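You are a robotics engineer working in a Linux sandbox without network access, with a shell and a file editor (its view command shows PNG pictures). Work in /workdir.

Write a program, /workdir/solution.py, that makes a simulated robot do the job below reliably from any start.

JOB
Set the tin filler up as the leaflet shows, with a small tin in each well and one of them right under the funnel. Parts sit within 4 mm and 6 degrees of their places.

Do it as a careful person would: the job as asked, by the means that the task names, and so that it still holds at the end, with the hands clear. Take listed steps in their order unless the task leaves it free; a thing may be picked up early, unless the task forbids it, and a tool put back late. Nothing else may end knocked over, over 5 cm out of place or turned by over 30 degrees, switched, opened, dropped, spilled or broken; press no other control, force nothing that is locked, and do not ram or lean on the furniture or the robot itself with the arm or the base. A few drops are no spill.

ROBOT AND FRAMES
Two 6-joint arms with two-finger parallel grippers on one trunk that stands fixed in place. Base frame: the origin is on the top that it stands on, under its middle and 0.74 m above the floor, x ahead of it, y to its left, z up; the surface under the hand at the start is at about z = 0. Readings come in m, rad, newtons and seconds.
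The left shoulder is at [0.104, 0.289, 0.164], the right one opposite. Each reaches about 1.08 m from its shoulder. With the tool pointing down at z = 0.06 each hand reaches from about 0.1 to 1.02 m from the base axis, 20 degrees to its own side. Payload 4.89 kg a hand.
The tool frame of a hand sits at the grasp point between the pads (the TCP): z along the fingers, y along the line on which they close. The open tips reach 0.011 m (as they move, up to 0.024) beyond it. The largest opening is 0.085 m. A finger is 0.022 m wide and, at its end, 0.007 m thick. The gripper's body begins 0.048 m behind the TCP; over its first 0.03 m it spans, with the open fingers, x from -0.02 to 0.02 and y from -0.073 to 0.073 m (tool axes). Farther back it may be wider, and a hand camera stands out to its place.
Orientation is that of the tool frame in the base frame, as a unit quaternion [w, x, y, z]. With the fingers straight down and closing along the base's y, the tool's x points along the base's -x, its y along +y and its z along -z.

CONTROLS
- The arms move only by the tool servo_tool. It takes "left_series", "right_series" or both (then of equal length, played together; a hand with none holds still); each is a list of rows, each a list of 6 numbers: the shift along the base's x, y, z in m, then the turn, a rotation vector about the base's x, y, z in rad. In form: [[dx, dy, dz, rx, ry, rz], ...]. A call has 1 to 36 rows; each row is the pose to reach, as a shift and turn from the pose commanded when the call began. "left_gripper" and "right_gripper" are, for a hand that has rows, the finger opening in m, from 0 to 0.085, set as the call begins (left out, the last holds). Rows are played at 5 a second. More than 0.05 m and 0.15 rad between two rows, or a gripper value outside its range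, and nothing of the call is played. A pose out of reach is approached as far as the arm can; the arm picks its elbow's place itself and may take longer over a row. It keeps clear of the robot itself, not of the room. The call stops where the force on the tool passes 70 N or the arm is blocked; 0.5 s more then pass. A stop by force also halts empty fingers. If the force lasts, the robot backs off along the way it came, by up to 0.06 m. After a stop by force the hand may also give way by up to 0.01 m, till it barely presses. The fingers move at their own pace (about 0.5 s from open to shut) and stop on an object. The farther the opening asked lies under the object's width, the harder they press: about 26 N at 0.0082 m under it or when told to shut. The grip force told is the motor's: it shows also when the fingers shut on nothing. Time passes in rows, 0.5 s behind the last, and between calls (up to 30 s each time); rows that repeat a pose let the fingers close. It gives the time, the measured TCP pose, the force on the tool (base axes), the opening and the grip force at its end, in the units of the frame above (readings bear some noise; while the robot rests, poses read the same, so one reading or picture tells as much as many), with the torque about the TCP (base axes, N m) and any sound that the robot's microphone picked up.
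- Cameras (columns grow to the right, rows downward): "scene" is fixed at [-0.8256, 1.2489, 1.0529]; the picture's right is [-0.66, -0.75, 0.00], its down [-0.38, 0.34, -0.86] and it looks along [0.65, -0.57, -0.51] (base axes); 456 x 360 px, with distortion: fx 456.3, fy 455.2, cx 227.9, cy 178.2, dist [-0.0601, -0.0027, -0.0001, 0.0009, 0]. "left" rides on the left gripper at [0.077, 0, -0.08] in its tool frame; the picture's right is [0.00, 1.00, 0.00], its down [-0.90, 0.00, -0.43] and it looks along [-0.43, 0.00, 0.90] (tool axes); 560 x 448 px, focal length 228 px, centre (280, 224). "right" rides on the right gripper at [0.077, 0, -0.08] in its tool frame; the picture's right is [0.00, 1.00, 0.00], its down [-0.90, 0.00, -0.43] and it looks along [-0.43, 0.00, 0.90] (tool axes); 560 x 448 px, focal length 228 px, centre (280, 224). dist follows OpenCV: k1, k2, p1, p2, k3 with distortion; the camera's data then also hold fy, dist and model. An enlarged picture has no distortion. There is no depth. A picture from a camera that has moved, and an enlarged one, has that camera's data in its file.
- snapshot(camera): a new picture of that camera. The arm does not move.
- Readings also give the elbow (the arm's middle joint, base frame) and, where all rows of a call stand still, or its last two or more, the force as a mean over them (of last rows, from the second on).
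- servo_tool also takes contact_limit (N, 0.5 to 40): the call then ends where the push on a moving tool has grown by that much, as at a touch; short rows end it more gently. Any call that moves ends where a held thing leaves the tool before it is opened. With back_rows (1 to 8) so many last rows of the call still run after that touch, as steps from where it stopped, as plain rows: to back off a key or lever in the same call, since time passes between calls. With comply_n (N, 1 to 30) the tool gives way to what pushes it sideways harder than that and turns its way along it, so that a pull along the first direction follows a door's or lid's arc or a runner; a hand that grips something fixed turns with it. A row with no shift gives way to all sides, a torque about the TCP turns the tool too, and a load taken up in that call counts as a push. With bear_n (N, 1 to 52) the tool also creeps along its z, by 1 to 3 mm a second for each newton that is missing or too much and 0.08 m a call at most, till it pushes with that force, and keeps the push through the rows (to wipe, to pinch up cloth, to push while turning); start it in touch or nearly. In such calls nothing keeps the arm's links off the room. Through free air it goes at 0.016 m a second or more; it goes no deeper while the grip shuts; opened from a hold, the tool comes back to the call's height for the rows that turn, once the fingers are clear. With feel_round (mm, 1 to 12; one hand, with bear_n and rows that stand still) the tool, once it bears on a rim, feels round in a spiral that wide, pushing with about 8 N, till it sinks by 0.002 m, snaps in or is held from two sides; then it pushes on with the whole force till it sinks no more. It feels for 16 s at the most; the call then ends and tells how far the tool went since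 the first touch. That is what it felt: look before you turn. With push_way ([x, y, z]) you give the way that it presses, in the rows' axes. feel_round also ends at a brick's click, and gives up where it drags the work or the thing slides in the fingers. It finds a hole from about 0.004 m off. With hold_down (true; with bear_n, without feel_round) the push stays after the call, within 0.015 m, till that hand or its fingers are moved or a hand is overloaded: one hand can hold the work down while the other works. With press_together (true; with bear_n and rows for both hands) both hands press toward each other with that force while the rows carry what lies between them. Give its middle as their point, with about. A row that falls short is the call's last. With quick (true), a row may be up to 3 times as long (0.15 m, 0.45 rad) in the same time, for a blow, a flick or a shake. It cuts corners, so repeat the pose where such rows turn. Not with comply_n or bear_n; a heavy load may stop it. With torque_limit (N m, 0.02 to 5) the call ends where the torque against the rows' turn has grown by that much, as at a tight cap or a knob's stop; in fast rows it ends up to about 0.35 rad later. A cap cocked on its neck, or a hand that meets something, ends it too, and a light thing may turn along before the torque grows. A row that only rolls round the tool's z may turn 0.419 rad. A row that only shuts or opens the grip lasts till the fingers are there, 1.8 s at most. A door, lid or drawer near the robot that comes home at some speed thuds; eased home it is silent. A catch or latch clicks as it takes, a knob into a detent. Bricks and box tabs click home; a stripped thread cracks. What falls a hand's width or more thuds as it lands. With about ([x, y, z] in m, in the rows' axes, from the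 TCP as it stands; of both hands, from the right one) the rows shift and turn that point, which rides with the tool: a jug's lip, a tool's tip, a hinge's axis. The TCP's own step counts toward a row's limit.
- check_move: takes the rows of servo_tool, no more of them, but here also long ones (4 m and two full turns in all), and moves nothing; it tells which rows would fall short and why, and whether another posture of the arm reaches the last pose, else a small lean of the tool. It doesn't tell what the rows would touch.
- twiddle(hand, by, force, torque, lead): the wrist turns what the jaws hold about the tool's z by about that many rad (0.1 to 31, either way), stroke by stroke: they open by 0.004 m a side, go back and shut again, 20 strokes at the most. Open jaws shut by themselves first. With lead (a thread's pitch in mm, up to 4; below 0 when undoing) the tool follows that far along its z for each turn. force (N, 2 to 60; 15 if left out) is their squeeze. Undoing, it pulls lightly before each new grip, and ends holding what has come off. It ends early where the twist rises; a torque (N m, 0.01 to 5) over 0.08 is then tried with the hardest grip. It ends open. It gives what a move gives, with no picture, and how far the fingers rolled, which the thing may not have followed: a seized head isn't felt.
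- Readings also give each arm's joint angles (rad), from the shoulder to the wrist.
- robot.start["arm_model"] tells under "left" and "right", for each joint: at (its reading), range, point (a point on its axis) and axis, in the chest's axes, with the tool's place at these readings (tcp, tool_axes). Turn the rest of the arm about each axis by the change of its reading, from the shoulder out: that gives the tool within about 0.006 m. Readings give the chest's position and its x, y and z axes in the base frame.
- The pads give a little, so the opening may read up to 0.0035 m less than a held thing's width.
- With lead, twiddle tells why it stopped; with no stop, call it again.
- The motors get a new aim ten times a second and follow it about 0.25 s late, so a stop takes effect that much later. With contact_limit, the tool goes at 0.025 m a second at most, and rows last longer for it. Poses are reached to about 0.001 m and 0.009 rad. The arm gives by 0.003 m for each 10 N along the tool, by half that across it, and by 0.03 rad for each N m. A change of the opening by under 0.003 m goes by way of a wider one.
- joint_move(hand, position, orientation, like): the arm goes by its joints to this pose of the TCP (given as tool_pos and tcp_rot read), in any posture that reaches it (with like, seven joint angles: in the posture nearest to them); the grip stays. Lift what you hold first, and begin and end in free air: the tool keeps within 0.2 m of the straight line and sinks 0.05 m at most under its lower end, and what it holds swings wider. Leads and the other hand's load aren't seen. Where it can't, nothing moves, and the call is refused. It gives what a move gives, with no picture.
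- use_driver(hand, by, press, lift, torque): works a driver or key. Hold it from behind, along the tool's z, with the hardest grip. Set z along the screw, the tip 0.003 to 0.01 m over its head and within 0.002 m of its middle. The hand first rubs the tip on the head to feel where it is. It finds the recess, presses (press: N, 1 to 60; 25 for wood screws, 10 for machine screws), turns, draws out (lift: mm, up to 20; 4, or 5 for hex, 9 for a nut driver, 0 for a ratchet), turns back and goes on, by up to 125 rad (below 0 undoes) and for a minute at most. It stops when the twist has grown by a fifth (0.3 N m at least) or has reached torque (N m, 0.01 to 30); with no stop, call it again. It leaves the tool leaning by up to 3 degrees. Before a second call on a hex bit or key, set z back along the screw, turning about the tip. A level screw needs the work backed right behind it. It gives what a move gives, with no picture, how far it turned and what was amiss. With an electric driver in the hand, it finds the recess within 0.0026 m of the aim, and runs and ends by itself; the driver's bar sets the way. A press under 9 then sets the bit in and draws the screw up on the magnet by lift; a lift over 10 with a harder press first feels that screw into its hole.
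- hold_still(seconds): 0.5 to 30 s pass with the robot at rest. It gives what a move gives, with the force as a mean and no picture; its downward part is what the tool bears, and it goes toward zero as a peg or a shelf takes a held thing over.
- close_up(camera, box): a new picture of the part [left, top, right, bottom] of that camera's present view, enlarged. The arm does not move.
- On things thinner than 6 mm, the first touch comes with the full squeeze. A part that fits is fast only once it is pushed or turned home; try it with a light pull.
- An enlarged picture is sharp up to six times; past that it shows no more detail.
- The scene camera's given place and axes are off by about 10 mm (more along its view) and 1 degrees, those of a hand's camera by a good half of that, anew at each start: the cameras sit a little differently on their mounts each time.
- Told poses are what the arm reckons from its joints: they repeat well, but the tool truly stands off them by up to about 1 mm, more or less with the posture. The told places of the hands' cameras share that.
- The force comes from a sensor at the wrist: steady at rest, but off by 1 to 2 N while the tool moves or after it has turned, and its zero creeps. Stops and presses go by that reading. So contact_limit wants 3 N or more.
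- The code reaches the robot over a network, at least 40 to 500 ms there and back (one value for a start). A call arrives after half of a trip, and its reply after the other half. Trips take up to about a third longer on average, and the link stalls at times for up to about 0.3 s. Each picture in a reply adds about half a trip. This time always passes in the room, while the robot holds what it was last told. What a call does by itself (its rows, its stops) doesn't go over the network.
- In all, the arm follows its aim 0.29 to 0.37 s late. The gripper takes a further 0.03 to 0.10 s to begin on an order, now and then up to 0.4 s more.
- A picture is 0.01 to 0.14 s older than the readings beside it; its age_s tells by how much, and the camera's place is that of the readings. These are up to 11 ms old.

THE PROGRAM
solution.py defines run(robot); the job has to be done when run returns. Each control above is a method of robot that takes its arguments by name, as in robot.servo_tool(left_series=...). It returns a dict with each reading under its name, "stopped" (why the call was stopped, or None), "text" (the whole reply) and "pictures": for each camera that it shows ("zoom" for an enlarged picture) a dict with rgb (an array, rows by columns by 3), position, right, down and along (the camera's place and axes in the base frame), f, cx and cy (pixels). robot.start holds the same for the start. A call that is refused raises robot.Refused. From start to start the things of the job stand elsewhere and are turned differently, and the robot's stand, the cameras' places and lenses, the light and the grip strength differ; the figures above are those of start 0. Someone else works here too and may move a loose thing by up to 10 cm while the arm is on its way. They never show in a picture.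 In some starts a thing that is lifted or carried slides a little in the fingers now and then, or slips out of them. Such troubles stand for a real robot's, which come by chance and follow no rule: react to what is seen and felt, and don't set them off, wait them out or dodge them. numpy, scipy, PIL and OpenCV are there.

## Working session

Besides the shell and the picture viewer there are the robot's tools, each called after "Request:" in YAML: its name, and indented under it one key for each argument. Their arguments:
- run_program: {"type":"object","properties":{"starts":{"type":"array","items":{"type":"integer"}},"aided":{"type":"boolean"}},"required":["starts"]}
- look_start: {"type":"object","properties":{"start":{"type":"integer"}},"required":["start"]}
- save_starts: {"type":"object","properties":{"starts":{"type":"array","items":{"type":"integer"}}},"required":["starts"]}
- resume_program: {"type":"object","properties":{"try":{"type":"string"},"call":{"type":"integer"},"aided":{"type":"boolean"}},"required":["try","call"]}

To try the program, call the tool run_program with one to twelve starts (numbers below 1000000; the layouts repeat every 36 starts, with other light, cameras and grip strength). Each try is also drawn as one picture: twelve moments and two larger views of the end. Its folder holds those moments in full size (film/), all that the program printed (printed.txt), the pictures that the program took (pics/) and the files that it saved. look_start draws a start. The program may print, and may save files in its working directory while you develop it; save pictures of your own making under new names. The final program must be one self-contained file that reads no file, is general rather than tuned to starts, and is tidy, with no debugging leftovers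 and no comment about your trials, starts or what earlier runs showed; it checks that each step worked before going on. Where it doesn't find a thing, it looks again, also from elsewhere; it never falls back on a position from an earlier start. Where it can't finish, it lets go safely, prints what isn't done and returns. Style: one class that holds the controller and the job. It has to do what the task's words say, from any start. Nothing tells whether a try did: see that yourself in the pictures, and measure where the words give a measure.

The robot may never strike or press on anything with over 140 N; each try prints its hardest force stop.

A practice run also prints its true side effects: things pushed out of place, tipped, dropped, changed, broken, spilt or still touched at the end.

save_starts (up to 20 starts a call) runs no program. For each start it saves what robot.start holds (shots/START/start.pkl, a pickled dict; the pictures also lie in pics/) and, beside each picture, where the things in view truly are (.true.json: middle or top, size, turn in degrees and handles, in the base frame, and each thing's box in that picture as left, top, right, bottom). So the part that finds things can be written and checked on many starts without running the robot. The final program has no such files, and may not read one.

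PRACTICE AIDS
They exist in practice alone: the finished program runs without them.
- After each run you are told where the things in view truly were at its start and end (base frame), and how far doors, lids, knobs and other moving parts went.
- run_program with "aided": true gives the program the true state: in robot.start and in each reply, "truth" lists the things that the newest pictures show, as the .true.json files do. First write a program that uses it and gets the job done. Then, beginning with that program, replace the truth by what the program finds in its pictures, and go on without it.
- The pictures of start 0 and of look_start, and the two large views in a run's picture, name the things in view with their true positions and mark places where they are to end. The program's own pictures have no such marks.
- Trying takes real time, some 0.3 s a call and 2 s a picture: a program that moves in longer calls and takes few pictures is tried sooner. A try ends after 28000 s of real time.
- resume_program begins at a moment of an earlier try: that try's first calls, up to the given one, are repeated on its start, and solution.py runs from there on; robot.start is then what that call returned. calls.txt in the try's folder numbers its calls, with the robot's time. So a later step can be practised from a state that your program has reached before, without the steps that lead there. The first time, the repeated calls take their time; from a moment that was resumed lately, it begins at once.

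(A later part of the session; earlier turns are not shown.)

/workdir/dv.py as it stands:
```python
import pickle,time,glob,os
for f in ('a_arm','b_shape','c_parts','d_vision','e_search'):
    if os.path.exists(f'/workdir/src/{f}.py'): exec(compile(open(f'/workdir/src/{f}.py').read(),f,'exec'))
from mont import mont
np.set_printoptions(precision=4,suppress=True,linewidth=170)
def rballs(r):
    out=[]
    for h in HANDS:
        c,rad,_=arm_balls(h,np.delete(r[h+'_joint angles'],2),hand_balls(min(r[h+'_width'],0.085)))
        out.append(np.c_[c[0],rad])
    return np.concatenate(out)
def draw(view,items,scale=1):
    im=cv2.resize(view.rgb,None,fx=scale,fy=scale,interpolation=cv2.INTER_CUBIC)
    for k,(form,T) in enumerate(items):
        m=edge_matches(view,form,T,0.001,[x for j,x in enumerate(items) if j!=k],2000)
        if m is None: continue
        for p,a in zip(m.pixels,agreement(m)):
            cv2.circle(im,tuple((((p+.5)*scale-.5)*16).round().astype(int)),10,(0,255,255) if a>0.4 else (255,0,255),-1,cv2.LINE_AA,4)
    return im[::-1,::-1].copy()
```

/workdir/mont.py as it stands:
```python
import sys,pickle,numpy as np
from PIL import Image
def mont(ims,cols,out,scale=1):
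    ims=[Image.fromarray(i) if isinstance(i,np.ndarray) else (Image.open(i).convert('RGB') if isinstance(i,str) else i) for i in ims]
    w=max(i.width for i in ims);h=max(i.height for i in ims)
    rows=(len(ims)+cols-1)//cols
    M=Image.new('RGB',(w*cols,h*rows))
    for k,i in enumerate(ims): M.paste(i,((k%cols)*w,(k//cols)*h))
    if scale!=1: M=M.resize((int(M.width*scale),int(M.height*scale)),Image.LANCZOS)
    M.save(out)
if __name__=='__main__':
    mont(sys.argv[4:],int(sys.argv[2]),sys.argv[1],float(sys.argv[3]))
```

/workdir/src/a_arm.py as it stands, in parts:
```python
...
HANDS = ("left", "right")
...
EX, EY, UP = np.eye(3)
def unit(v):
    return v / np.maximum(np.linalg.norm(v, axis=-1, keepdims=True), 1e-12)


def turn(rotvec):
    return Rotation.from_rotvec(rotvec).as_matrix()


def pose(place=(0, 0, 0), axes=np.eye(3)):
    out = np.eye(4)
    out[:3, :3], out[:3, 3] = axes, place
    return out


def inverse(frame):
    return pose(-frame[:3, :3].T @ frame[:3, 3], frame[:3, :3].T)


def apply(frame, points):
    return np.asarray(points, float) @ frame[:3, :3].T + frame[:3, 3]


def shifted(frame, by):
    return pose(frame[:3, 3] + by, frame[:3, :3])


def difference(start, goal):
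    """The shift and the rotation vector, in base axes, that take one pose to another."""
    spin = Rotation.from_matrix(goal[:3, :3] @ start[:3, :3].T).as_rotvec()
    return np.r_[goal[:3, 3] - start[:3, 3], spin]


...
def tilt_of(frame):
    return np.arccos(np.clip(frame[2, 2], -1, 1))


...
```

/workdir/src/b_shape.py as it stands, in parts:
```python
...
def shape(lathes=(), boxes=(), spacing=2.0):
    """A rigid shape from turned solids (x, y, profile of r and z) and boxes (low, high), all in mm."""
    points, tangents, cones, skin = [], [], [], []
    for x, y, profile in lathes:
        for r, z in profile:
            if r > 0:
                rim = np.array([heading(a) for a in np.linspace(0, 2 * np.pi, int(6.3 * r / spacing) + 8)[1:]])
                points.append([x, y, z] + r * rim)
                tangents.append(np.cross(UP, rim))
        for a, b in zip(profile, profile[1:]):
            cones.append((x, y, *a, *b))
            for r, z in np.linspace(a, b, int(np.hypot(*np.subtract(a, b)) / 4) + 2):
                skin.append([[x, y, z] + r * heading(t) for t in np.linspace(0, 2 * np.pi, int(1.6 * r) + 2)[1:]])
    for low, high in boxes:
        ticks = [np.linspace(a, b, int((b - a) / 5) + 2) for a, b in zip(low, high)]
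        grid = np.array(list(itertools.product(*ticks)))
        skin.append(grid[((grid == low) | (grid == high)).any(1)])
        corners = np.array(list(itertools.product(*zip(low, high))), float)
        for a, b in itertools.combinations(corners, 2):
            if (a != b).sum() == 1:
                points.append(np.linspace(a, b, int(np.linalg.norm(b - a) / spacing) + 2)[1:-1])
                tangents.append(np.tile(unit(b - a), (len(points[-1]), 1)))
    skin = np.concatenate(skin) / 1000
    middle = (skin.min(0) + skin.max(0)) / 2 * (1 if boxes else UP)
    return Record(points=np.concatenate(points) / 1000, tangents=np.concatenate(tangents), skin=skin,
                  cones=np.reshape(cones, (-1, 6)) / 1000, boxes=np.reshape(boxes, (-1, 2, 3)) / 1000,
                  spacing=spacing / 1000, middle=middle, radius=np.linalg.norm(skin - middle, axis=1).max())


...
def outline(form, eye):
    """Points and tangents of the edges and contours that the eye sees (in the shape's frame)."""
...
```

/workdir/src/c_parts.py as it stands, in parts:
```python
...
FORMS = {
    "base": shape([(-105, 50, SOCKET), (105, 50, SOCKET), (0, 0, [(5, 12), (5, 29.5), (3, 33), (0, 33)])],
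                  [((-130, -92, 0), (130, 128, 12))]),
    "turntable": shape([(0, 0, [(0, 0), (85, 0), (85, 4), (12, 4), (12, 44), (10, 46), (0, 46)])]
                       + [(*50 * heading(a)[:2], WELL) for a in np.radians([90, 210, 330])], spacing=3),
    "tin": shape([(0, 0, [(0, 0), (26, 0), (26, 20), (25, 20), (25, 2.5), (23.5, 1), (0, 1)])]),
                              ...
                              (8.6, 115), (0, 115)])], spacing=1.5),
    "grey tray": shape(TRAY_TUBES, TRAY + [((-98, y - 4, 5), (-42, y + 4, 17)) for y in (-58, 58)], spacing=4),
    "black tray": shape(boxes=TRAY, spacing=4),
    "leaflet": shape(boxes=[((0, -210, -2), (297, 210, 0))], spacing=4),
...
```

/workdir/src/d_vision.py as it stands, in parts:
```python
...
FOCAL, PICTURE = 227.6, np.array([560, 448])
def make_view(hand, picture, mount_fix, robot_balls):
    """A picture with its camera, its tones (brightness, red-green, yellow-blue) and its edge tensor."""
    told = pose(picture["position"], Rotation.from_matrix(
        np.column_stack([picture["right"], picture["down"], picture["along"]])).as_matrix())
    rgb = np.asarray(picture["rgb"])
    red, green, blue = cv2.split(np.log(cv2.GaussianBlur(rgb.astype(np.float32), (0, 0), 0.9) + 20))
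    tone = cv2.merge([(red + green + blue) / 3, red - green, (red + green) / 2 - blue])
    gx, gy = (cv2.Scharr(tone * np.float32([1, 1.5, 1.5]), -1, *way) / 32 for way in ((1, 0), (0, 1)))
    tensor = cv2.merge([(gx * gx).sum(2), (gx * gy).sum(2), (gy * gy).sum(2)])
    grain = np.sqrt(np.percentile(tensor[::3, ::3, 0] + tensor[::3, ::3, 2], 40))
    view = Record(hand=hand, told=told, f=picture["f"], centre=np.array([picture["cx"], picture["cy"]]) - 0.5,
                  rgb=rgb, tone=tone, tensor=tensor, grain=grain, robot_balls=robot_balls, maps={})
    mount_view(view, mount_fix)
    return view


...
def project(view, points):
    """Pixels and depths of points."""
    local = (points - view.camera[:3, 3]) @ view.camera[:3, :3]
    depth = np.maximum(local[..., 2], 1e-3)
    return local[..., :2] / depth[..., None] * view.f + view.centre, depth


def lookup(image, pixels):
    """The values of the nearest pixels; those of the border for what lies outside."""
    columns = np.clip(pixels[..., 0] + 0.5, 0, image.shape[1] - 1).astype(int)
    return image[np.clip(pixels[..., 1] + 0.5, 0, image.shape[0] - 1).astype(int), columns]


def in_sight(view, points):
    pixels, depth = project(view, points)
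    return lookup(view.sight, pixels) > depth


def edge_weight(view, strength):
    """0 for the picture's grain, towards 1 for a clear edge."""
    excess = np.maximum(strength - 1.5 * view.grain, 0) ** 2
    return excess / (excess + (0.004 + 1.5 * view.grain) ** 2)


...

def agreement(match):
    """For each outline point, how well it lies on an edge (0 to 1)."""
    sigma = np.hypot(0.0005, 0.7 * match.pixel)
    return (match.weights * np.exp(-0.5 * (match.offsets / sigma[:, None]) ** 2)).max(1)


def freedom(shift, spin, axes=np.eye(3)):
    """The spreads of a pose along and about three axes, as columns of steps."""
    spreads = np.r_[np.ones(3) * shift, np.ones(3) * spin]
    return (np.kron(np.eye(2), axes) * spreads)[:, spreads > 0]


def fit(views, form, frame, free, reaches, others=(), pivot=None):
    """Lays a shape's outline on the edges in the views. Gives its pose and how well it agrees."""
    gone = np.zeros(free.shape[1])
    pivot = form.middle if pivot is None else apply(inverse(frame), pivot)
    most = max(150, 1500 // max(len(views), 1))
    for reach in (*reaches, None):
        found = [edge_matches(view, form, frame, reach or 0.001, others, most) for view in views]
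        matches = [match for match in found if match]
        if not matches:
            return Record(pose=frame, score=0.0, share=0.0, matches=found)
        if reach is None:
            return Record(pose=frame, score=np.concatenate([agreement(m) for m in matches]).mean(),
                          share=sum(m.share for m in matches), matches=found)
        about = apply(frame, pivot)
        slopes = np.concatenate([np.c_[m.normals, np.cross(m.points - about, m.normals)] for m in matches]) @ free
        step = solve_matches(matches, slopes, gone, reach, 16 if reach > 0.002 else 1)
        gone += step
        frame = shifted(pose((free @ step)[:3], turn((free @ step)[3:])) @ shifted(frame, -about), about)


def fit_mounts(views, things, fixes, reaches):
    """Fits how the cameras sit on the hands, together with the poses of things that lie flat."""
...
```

View /workdir/v/a.png

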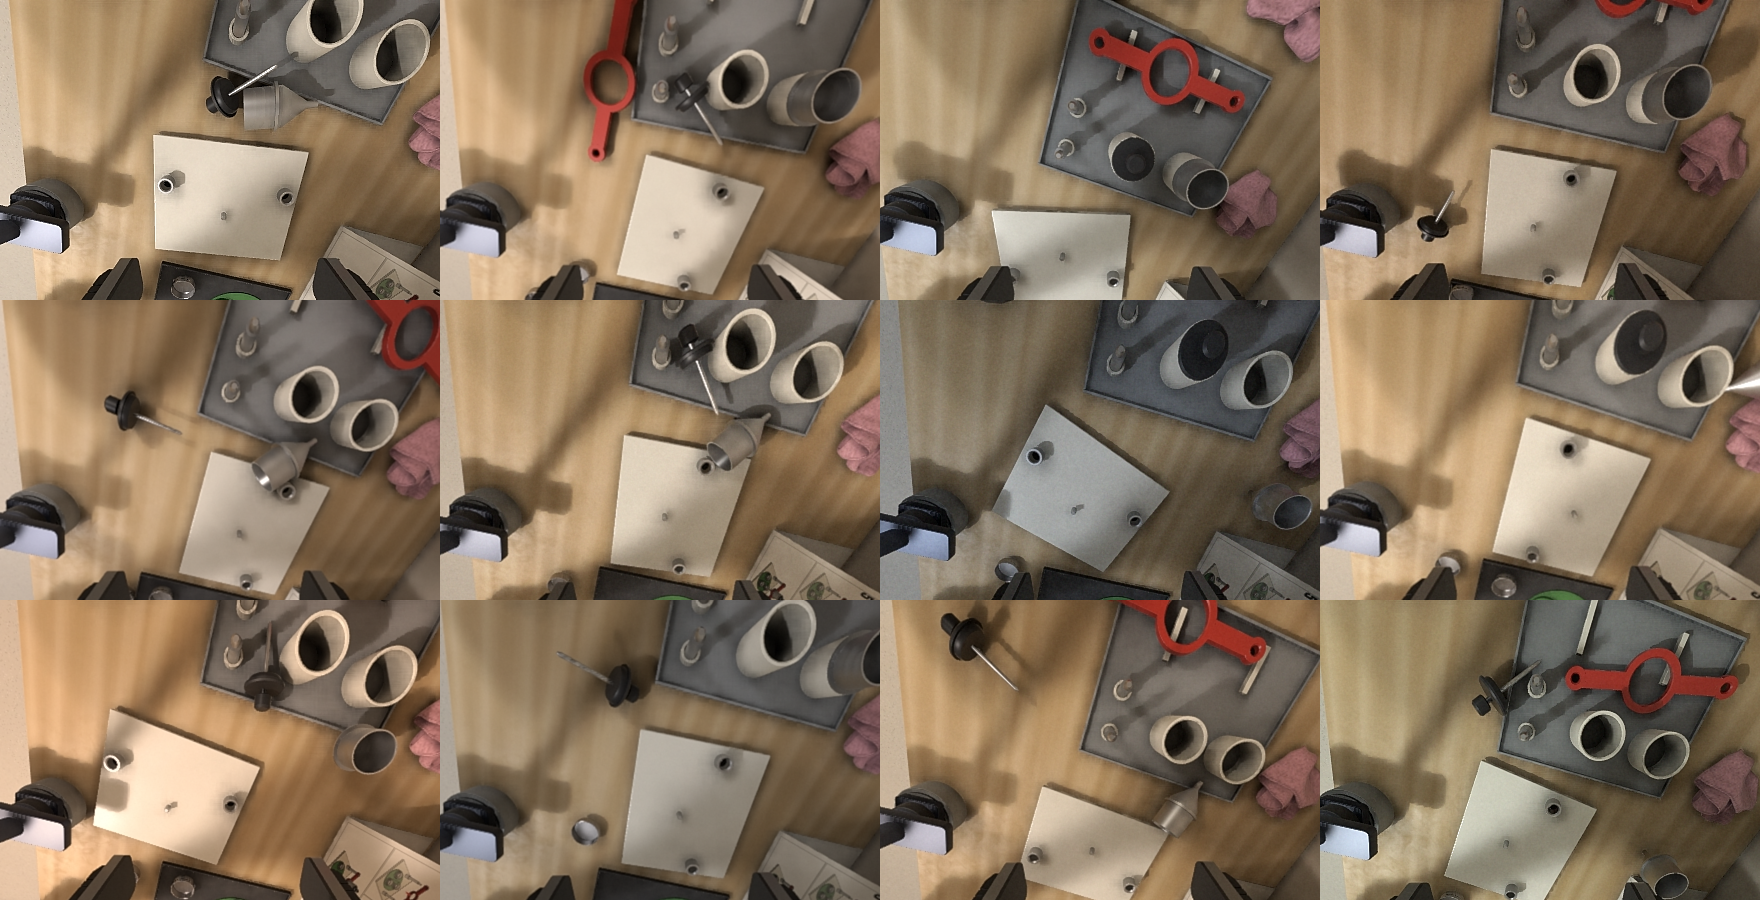

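```bash
cd /workdir; python3 - <<'E'
p='src/b_shape.py';s=open(p).read()
s=s.replace("""    middle = (skin.min(0) + skin.max(0)) / 2 * (1 if boxes else UP)
""","""    skin = skin[np.unique(np.round(skin / 0.002), axis=0, return_index=True)[1]]
    middle = (skin.min(0) + skin.max(0)) / 2 * (1 if boxes else UP)
""")
s=s.replace("""radius=np.linalg.norm(skin - middle, axis=1).max())""","""radius=np.linalg.norm(skin - middle, axis=1).max(),
                  round=len(lathes) == 1 and not boxes, sketches=None)""")
open(p,'w').write(s)
p='src/d_vision.py';s=open(p).read()
s=s.replace(", maps={})",", ridges=None)")
open(p,'w').write(s)
p='src/c_parts.py';s=open(p).read()
s=s.replace('''    "turntable":''','''    "plate": shape(boxes=[((-130, -110, 0), (130, 110, 12))], spacing=3),
    "turntable":''')
open(p,'w').write(s)
E
cat > src/e_search.py <<'E'

# ---------------------------------------------------------------- searching

BINS = 12
FLAT = freedom([0.01, 0.01, 0], [0, 0, 0.08])
TABLE = (np.array([-0.04, -0.52]), np.array([0.68, 0.62]))
# How each thing may rest: tilts, step and period of its turn (degrees), heights under it, search step (m).
RESTING = {
    "plate": ([0], 6, 180, [0], 0.014), "base": ([0], 5, 360, [0], 0.01), "leaflet": ([-62.5], 4, 20, [-0.001], 0.01),
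    "grey tray": ([0], 5, 360, [0], 0.01), "black tray": ([0], 5, 180, [0], 0.01),
    "turntable": ([0], 10, 120, [0.006], 0.007), "bridge": ([0, -8, 8], 5, 180, [0.008], 0.008),
    "tin": ([0], 360, 360, [0.003], 0.004), "post": ([0], 360, 360, [0.004], 0.003),
    "funnel": ([0, 64, 76, 95], 15, 360, [0.003], 0.007), "plunger": ([0, 73, 90, 123], 12, 360, [0.003], 0.006),
}


def sketches(form, count=64):
    """A few outline points and tangents: of a round shape from each angle to its axis, else from above."""
    if form.sketches is None:
        form.sketches = []
        for angle in np.radians(np.arange(0, 181, 6)) if form.round else [0.02]:
            points, tangents = outline(form, form.middle + 0.45 * np.array([np.sin(angle), 0, np.cos(angle)]))
            form.sketches.append(np.c_[points, tangents][np.linspace(0, len(points) - 1, count).astype(int)])
        form.sketches = np.array(form.sketches, np.float32)
    return form.sketches


def ridges(view):
    """The crests of a view's edges: pixels, weights and direction bins."""
    if view.ridges is None:
        xx, xy, yy = cv2.split(view.tensor)
        strength = np.sqrt(xx + yy)
        rows, columns = np.nonzero((edge_weight(view, strength) > 0.25) & (view.sight > 1))
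        angle = np.arctan2(2 * xy[rows, columns], (xx - yy)[rows, columns]) / 2
        pixels, across, crest = np.c_[columns, rows], np.c_[np.cos(angle), np.sin(angle)], strength[rows, columns]
        keep = (crest >= lookup(strength, pixels + across)) & (crest > lookup(strength, pixels - across))
        view.ridges = pixels[keep], edge_weight(view, crest[keep]), (angle[keep] / np.pi + 0.5) * BINS
    return view.ridges


def coloured(view, kind):
    """The pixels that may belong to this kind of thing, judged by their colour."""
    redness, yellowness = view.tone[..., 1], view.tone[..., 2]
    if kind == "bridge":
        return redness > 0.55
    if kind == "turntable":
        return redness < -0.1
    return (np.abs(redness) < 0.4) & (yellowness < 0.8)


def explained(view, things):
    """The pixels on the outlines of things that are already known."""
    mask = np.zeros(view.sight.shape, np.uint8)
    for thing in things:
        if in_sight(view, apply(thing.pose, thing.form.skin[::7])).any():
            points, tangents = outline(thing.form, apply(inverse(thing.pose), view.camera[:3, 3]))
            keep = in_sight(view, apply(thing.pose, points))
            ends = [project(view, apply(thing.pose, (points + side * thing.form.spacing * tangents)[keep]))[0]
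                    for side in (-0.5, 0.5)]
            strokes = np.stack(ends, 1).round().astype(np.int32)
            cv2.polylines(mask, strokes, False, 1, 3)
    return mask > 0


def evidence_map(view, allowed, tolerance):
    """At half size and for each direction: how much the view speaks for an outline passing there."""
    pixels, weights, directions = (part[lookup(allowed, ridges(view)[0])] for part in ridges(view))
    height, width = (np.array(view.sight.shape) + 1) // 2
    size = 2 * int(tolerance / 2 + 0.3) + 1
    layers = np.zeros((BINS, height, width), np.float32)
    for number, layer in enumerate(layers):
        off = np.abs((directions - number + BINS / 2) % BINS - BINS / 2)
        near = off < 1.6
        np.maximum.at(layer, (pixels[near, 1] // 2, pixels[near, 0] // 2), weights[near] * np.minimum(1.8 - off[near], 1))
        layer[:] = cv2.blur(cv2.dilate(layer, cv2.getStructuringElement(cv2.MORPH_ELLIPSE, (size, size))), (3, 3))
    layers -= 0.2 + 0.8 * cv2.blur(layers.mean(0), (9, 9))
    return (layers * 100 * (view.sight[::2, ::2] > 1)).astype(np.int8)


def resting_poses(kind, tilts, heights):
    """Poses of a thing that rests with its middle above the origin."""
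    form, (_, step, period, _, _) = FORMS[kind], RESTING[kind]
    poses = []
    for tilt, height in itertools.product(tilts, heights):
        leaning = turn(EY * np.radians(tilt))
        lift = height - (form.skin @ leaning[2]).min()
        for yaw in [0] if form.round and tilt % 180 == 0 else np.arange(0, period, min(step, 15)) - period // 2:
            axes = turn(UP * np.radians(yaw)) @ leaning
            poses.append(pose(np.r_[-(axes @ form.middle)[:2], lift], axes))
    return np.array(poses)


def rough_search(views, masks, kind, poses, region, count):
    """The most likely poses of a thing, from a grid of places and the given orientations."""
    form, step, pad = FORMS[kind], RESTING[kind][4], 100
    cells = np.array(list(itertools.product(*(np.arange(a + 3 * step, b + 3 * step, 6 * step) for a, b in zip(*region)), [0])))
    within = np.array(list(itertools.product(*[(np.arange(6) - 2.5) * step] * 2, [0])))
    middles = poses[:, :3, :3] @ form.middle + poses[:, :3, 3]
    votes = np.zeros((len(poses), len(cells), len(within)), np.int32)
    for view, mask in zip(views, masks):
        pixels, depth = project(view, cells + middles.mean(0))
        rim = 0.5 * form.radius / 0.4 * view.f
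        seen = np.flatnonzero((np.abs(pixels - PICTURE / 2) < PICTURE / 2 + min(rim, pad)).all(1) & (depth > 0.1))
        if not len(seen):
            continue
        allowed = (cv2.dilate(coloured(view, kind).astype(np.uint8), np.ones((7, 7))) > 0) & ~mask
        layers = np.pad(evidence_map(view, allowed, 0.7 * step * view.f / np.median(depth[seen])), ((0,), (pad,), (pad,)))
        strides = np.array([1, layers.shape[2]])
        for number, (frame, middle) in enumerate(zip(poses, middles)):
            axes, sketch = np.broadcast_to(frame[:3, :3], (len(seen), 3, 3)), sketches(form)
            if form.round:
                toward = unit(view.camera[:3, 3] - cells[seen] - middle)
                sideways = unit(np.cross(frame[:3, 2], toward))
                axes = np.stack([np.cross(sideways, frame[:3, 2]), sideways, axes[:, :, 2]], 2)
                sketch = sketch[np.round(np.degrees(np.arccos(toward @ frame[:3, 2])) / 6).astype(int)]
            centres = (cells[seen] + middle)[:, None]
            points = centres + (sketch[..., :3] - form.middle) @ axes.transpose(0, 2, 1)
            spots = project(view, points)[0]
            along = project(view, points + 0.001 * sketch[..., 3:] @ axes.transpose(0, 2, 1))[0] - spots
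            bins = np.round(np.arctan2(along[..., 1], along[..., 0]) / np.pi * BINS).astype(int) % BINS
            offsets = np.round((spots - project(view, centres)[0]) / 2).astype(int) @ strides + bins * layers[0].size
            places = (np.round(project(view, centres + within)[0] / 2 - 0.25).astype(int) + pad) @ strides
            votes[number, seen] += layers.take(offsets[:, :, None] + places[:, None], mode="clip").sum(1, dtype=np.int16)
    order = np.argsort(-votes.max(2), axis=None)[:60 * count]
    found = []
    for number, cell in zip(*np.unravel_index(order, votes.shape[:2])):
        frame = shifted(poses[number], cells[cell] + within[votes[number, cell].argmax()])
        axis = 2 if form.round else 0
        if all(np.linalg.norm(apply(frame, form.middle) - apply(other, form.middle)) > 0.02
               or frame[:3, axis] @ other[:3, axis] < 0.8 for other in found):
            found.append(frame)
        if len(found) == count:
            break
    return found


def support(views, masks, kind, result):
    """How clearly a fitted outline lies on edges of the right colour that nothing else explains."""
    gain, weight = 0.0, 0.0
    for view, mask, match in zip(views, masks, result.matches):
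        if match:
            fitting = cv2.dilate(coloured(view, kind).astype(np.uint8), np.ones((7, 7)))
            counts = np.where(lookup(mask, match.pixels), 0.2, 1.0)
            chance = (agreement(match, -0.003) + agreement(match, 0.003)) / 2
            excess = (agreement(match) - 0.5 * chance) * lookup(fitting, match.pixels) * counts ** 2
            gain, weight = gain + excess.mean() * match.share, weight + counts.mean() * match.share
    return gain / (weight + 0.4)


def search(views, kind, known, region=TABLE, tilts=None, heights=None, count=6):
    """Fitted candidates for a kind of thing, the best supported first."""
    form = FORMS[kind]
    masks = [explained(view, known) for view in views]
    poses = resting_poses(kind, tilts or RESTING[kind][0], heights or RESTING[kind][3])
    others = [(thing.form, thing.pose) for thing in known]
    free = FLAT if form.radius > 0.15 else freedom([0.008, 0.008, 0.004], 0.12)
    found = []
    for frame in rough_search(views, masks, kind, poses, region, count):
        result = fit(views, form, frame, free, (1.2 * RESTING[kind][4], 0.003, 0.0015), others)
        found.append(Record(kind=kind, form=form, pose=result.pose, support=support(views, masks, kind, result)))
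    return sorted(found, key=lambda thing: -thing.support)

E
python3 - <<'E'
p='/workdir/src/d_vision.py';s=open(p).read()
s=s.replace('def agreement(match):','def agreement(match, aside=0.0):').replace("(match.offsets / sigma[:, None]) ** 2","((match.offsets - aside) / sigma[:, None]) ** 2").replace("reach or 0.001,","reach or 0.003,")
open(p,'w').write(s)
E
cat >> dv.py <<'E'
KN={'filler base':'base','turntable':'turntable','small tin':'tin','filler post':'post','funnel bridge':'bridge','dropping funnel':'funnel','plunger':'plunger','grey parts tray':'grey tray','black parts tray':'black tray','filler leaflet':'leaflet'}
def load(s,run='006'):
    D=pickle.load(open(glob.glob(f'runs/{run}_start{s}/log.pkl')[0],'rb'))
    V=[make_view(l['hand'],l['pic'],np.eye(4),l['balls']) for l in D['log']]
    return V,D['truth']
def err(t,truth):
    c=apply(t.pose,t.form.middle); k='base' if t.kind=='plate' else t.kind
    cs=[x for x in truth if KN.get(x['name'])==k]
    if not cs: return 'none'
    x=min(cs,key=lambda x:np.linalg.norm(c-x['centre']))
    return f"{np.linalg.norm(c-x['centre'])*1000:.1f}mm/{np.degrees(tilt_of(t.pose))-x['tilt']:.0f}"
E
cat > t1.py <<'E'
from dv import *
import sys
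for s in map(int,sys.argv[1:]):
    V,truth=load(s); wide=[v for v in V if v.f<230]; t0=time.time()
    P=rough_search(wide,[explained(v,[]) for v in wide],'plate',resting_poses('plate',[0],[0]),TABLE,3)
    print(s,[err(Record(kind='plate',form=FORMS['plate'],pose=p),truth) for p in P],round(time.time()-t0,1),end=' ')
    t=Record(kind='plate',form=FORMS['plate'],pose=P[0]); fx={h:np.eye(4) for h in HANDS}
    fit_mounts(V,[t],fx,[0.02,0.012,0.006,0.003,0.0015])
    print(err(t,truth),round(fit(V,t.form,t.pose,FLAT,()).score,2),*[difference(np.eye(4),fx[h]).round(4)*1000 for h in HANDS],round(time.time()-t0,1))
E
OMP_NUM_THREADS=1 python3 t1.py 0 2 7 8 10 11 12 15 20 21 24 26
```

```text
0 ['13.2mm/0', '285.7mm/0', '30.5mm/0'] 0.5 12.0mm/0 0.74 [ 5.2 -7.2 -1.4  8.5  6.4 -5.4] [-2.7  6.7  5.8 -0.  -0.4  0.5] 0.9
2 ['14.0mm/0', '14.0mm/0', '278.3mm/0'] 0.5 12.1mm/0 0.61 [ -0.9  -0.1  -6.6   1.7 -11.1   3.6] [ -1.5  -0.8   2.  -11.3   6.4   1.1] 0.9
7 ['12.8mm/0', '289.9mm/0', '310.8mm/0'] 0.6 12.0mm/0 0.69 [ 4.6 -6.9 13.1 -1.6 11.9 -5. ] [-0.1 -0.   7.9 -6.6  4.1 -4.7] 0.9
8 ['16.2mm/0', '49.7mm/0', '288.4mm/0'] 0.4 12.0mm/0 0.73 [  5.1   1.4 -15.7   2.4   1.8   9.7] [ 2.3  1.4  1.6  3.8 10.2  0.4] 0.7
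10 ['12.6mm/0', '12.6mm/0', '285.6mm/0'] 0.4 12.0mm/0 0.69 [ -0.3  -2.7   7.    6.8 -13.6   2.3] [ 6.1 -2.   5.3 -7.1 -6.3  3.1] 0.7
11 ['13.6mm/0', '28.3mm/0', '267.2mm/0'] 0.4 12.0mm/0 0.66 [  5.5  -1.4  -3.3 -13.7   4.9   3.2] [  1.7 -12.7  -5.2 -19.7   8.3   8.9] 0.8
12 ['14.3mm/0', '311.1mm/0', '314.8mm/0'] 0.6 12.0mm/0 0.78 [-7.8 -4.2  3.   0.8  7.   6.3] [ -3.1  -1.9 -17.8  11.9  -2.4  10. ] 0.9
15 ['14.7mm/0', '14.7mm/0', '36.2mm/0'] 0.5 12.0mm/0 0.76 [ 4.5 -0.1  8.1  5.9  3.3 -5.4] [-2.6  2.4  5.8 -4.2  4.1  1.4] 0.7
20 ['12.4mm/0', '328.9mm/0', '294.0mm/0'] 0.4 12.0mm/0 0.71 [  5.6  -3.5  -7.9  -8.4 -14.   -6.8] [  2.5   9.2   1.8   3.5 -13.4 -10.1] 0.7
21 ['12.4mm/0', '33.2mm/0', '270.7mm/0'] 0.4 12.0mm/0 0.78 [ 5.6  4.4 -0.3  6.4 -8.8  2.7] [-2.6 -3.   8.4  1.9 10.6 15.3] 0.7
24 ['12.7mm/0', '298.3mm/0', '29.8mm/0'] 0.6 12.0mm/0 0.73 [-3.9  2.1 -0.8  4.9  5.9 -0.6] [-2.6  4.   1.4 -2.1 -6.3  5.1] 0.9
26 ['13.0mm/0', '324.6mm/0', '299.5mm/0'] 0.6 12.0mm/0 0.75 [-0.  -3.2 -1.6  1.3 -4.   4.3] [ 5.6 -1.  15.1 -1.7  1.6  0.5] 0.9
```

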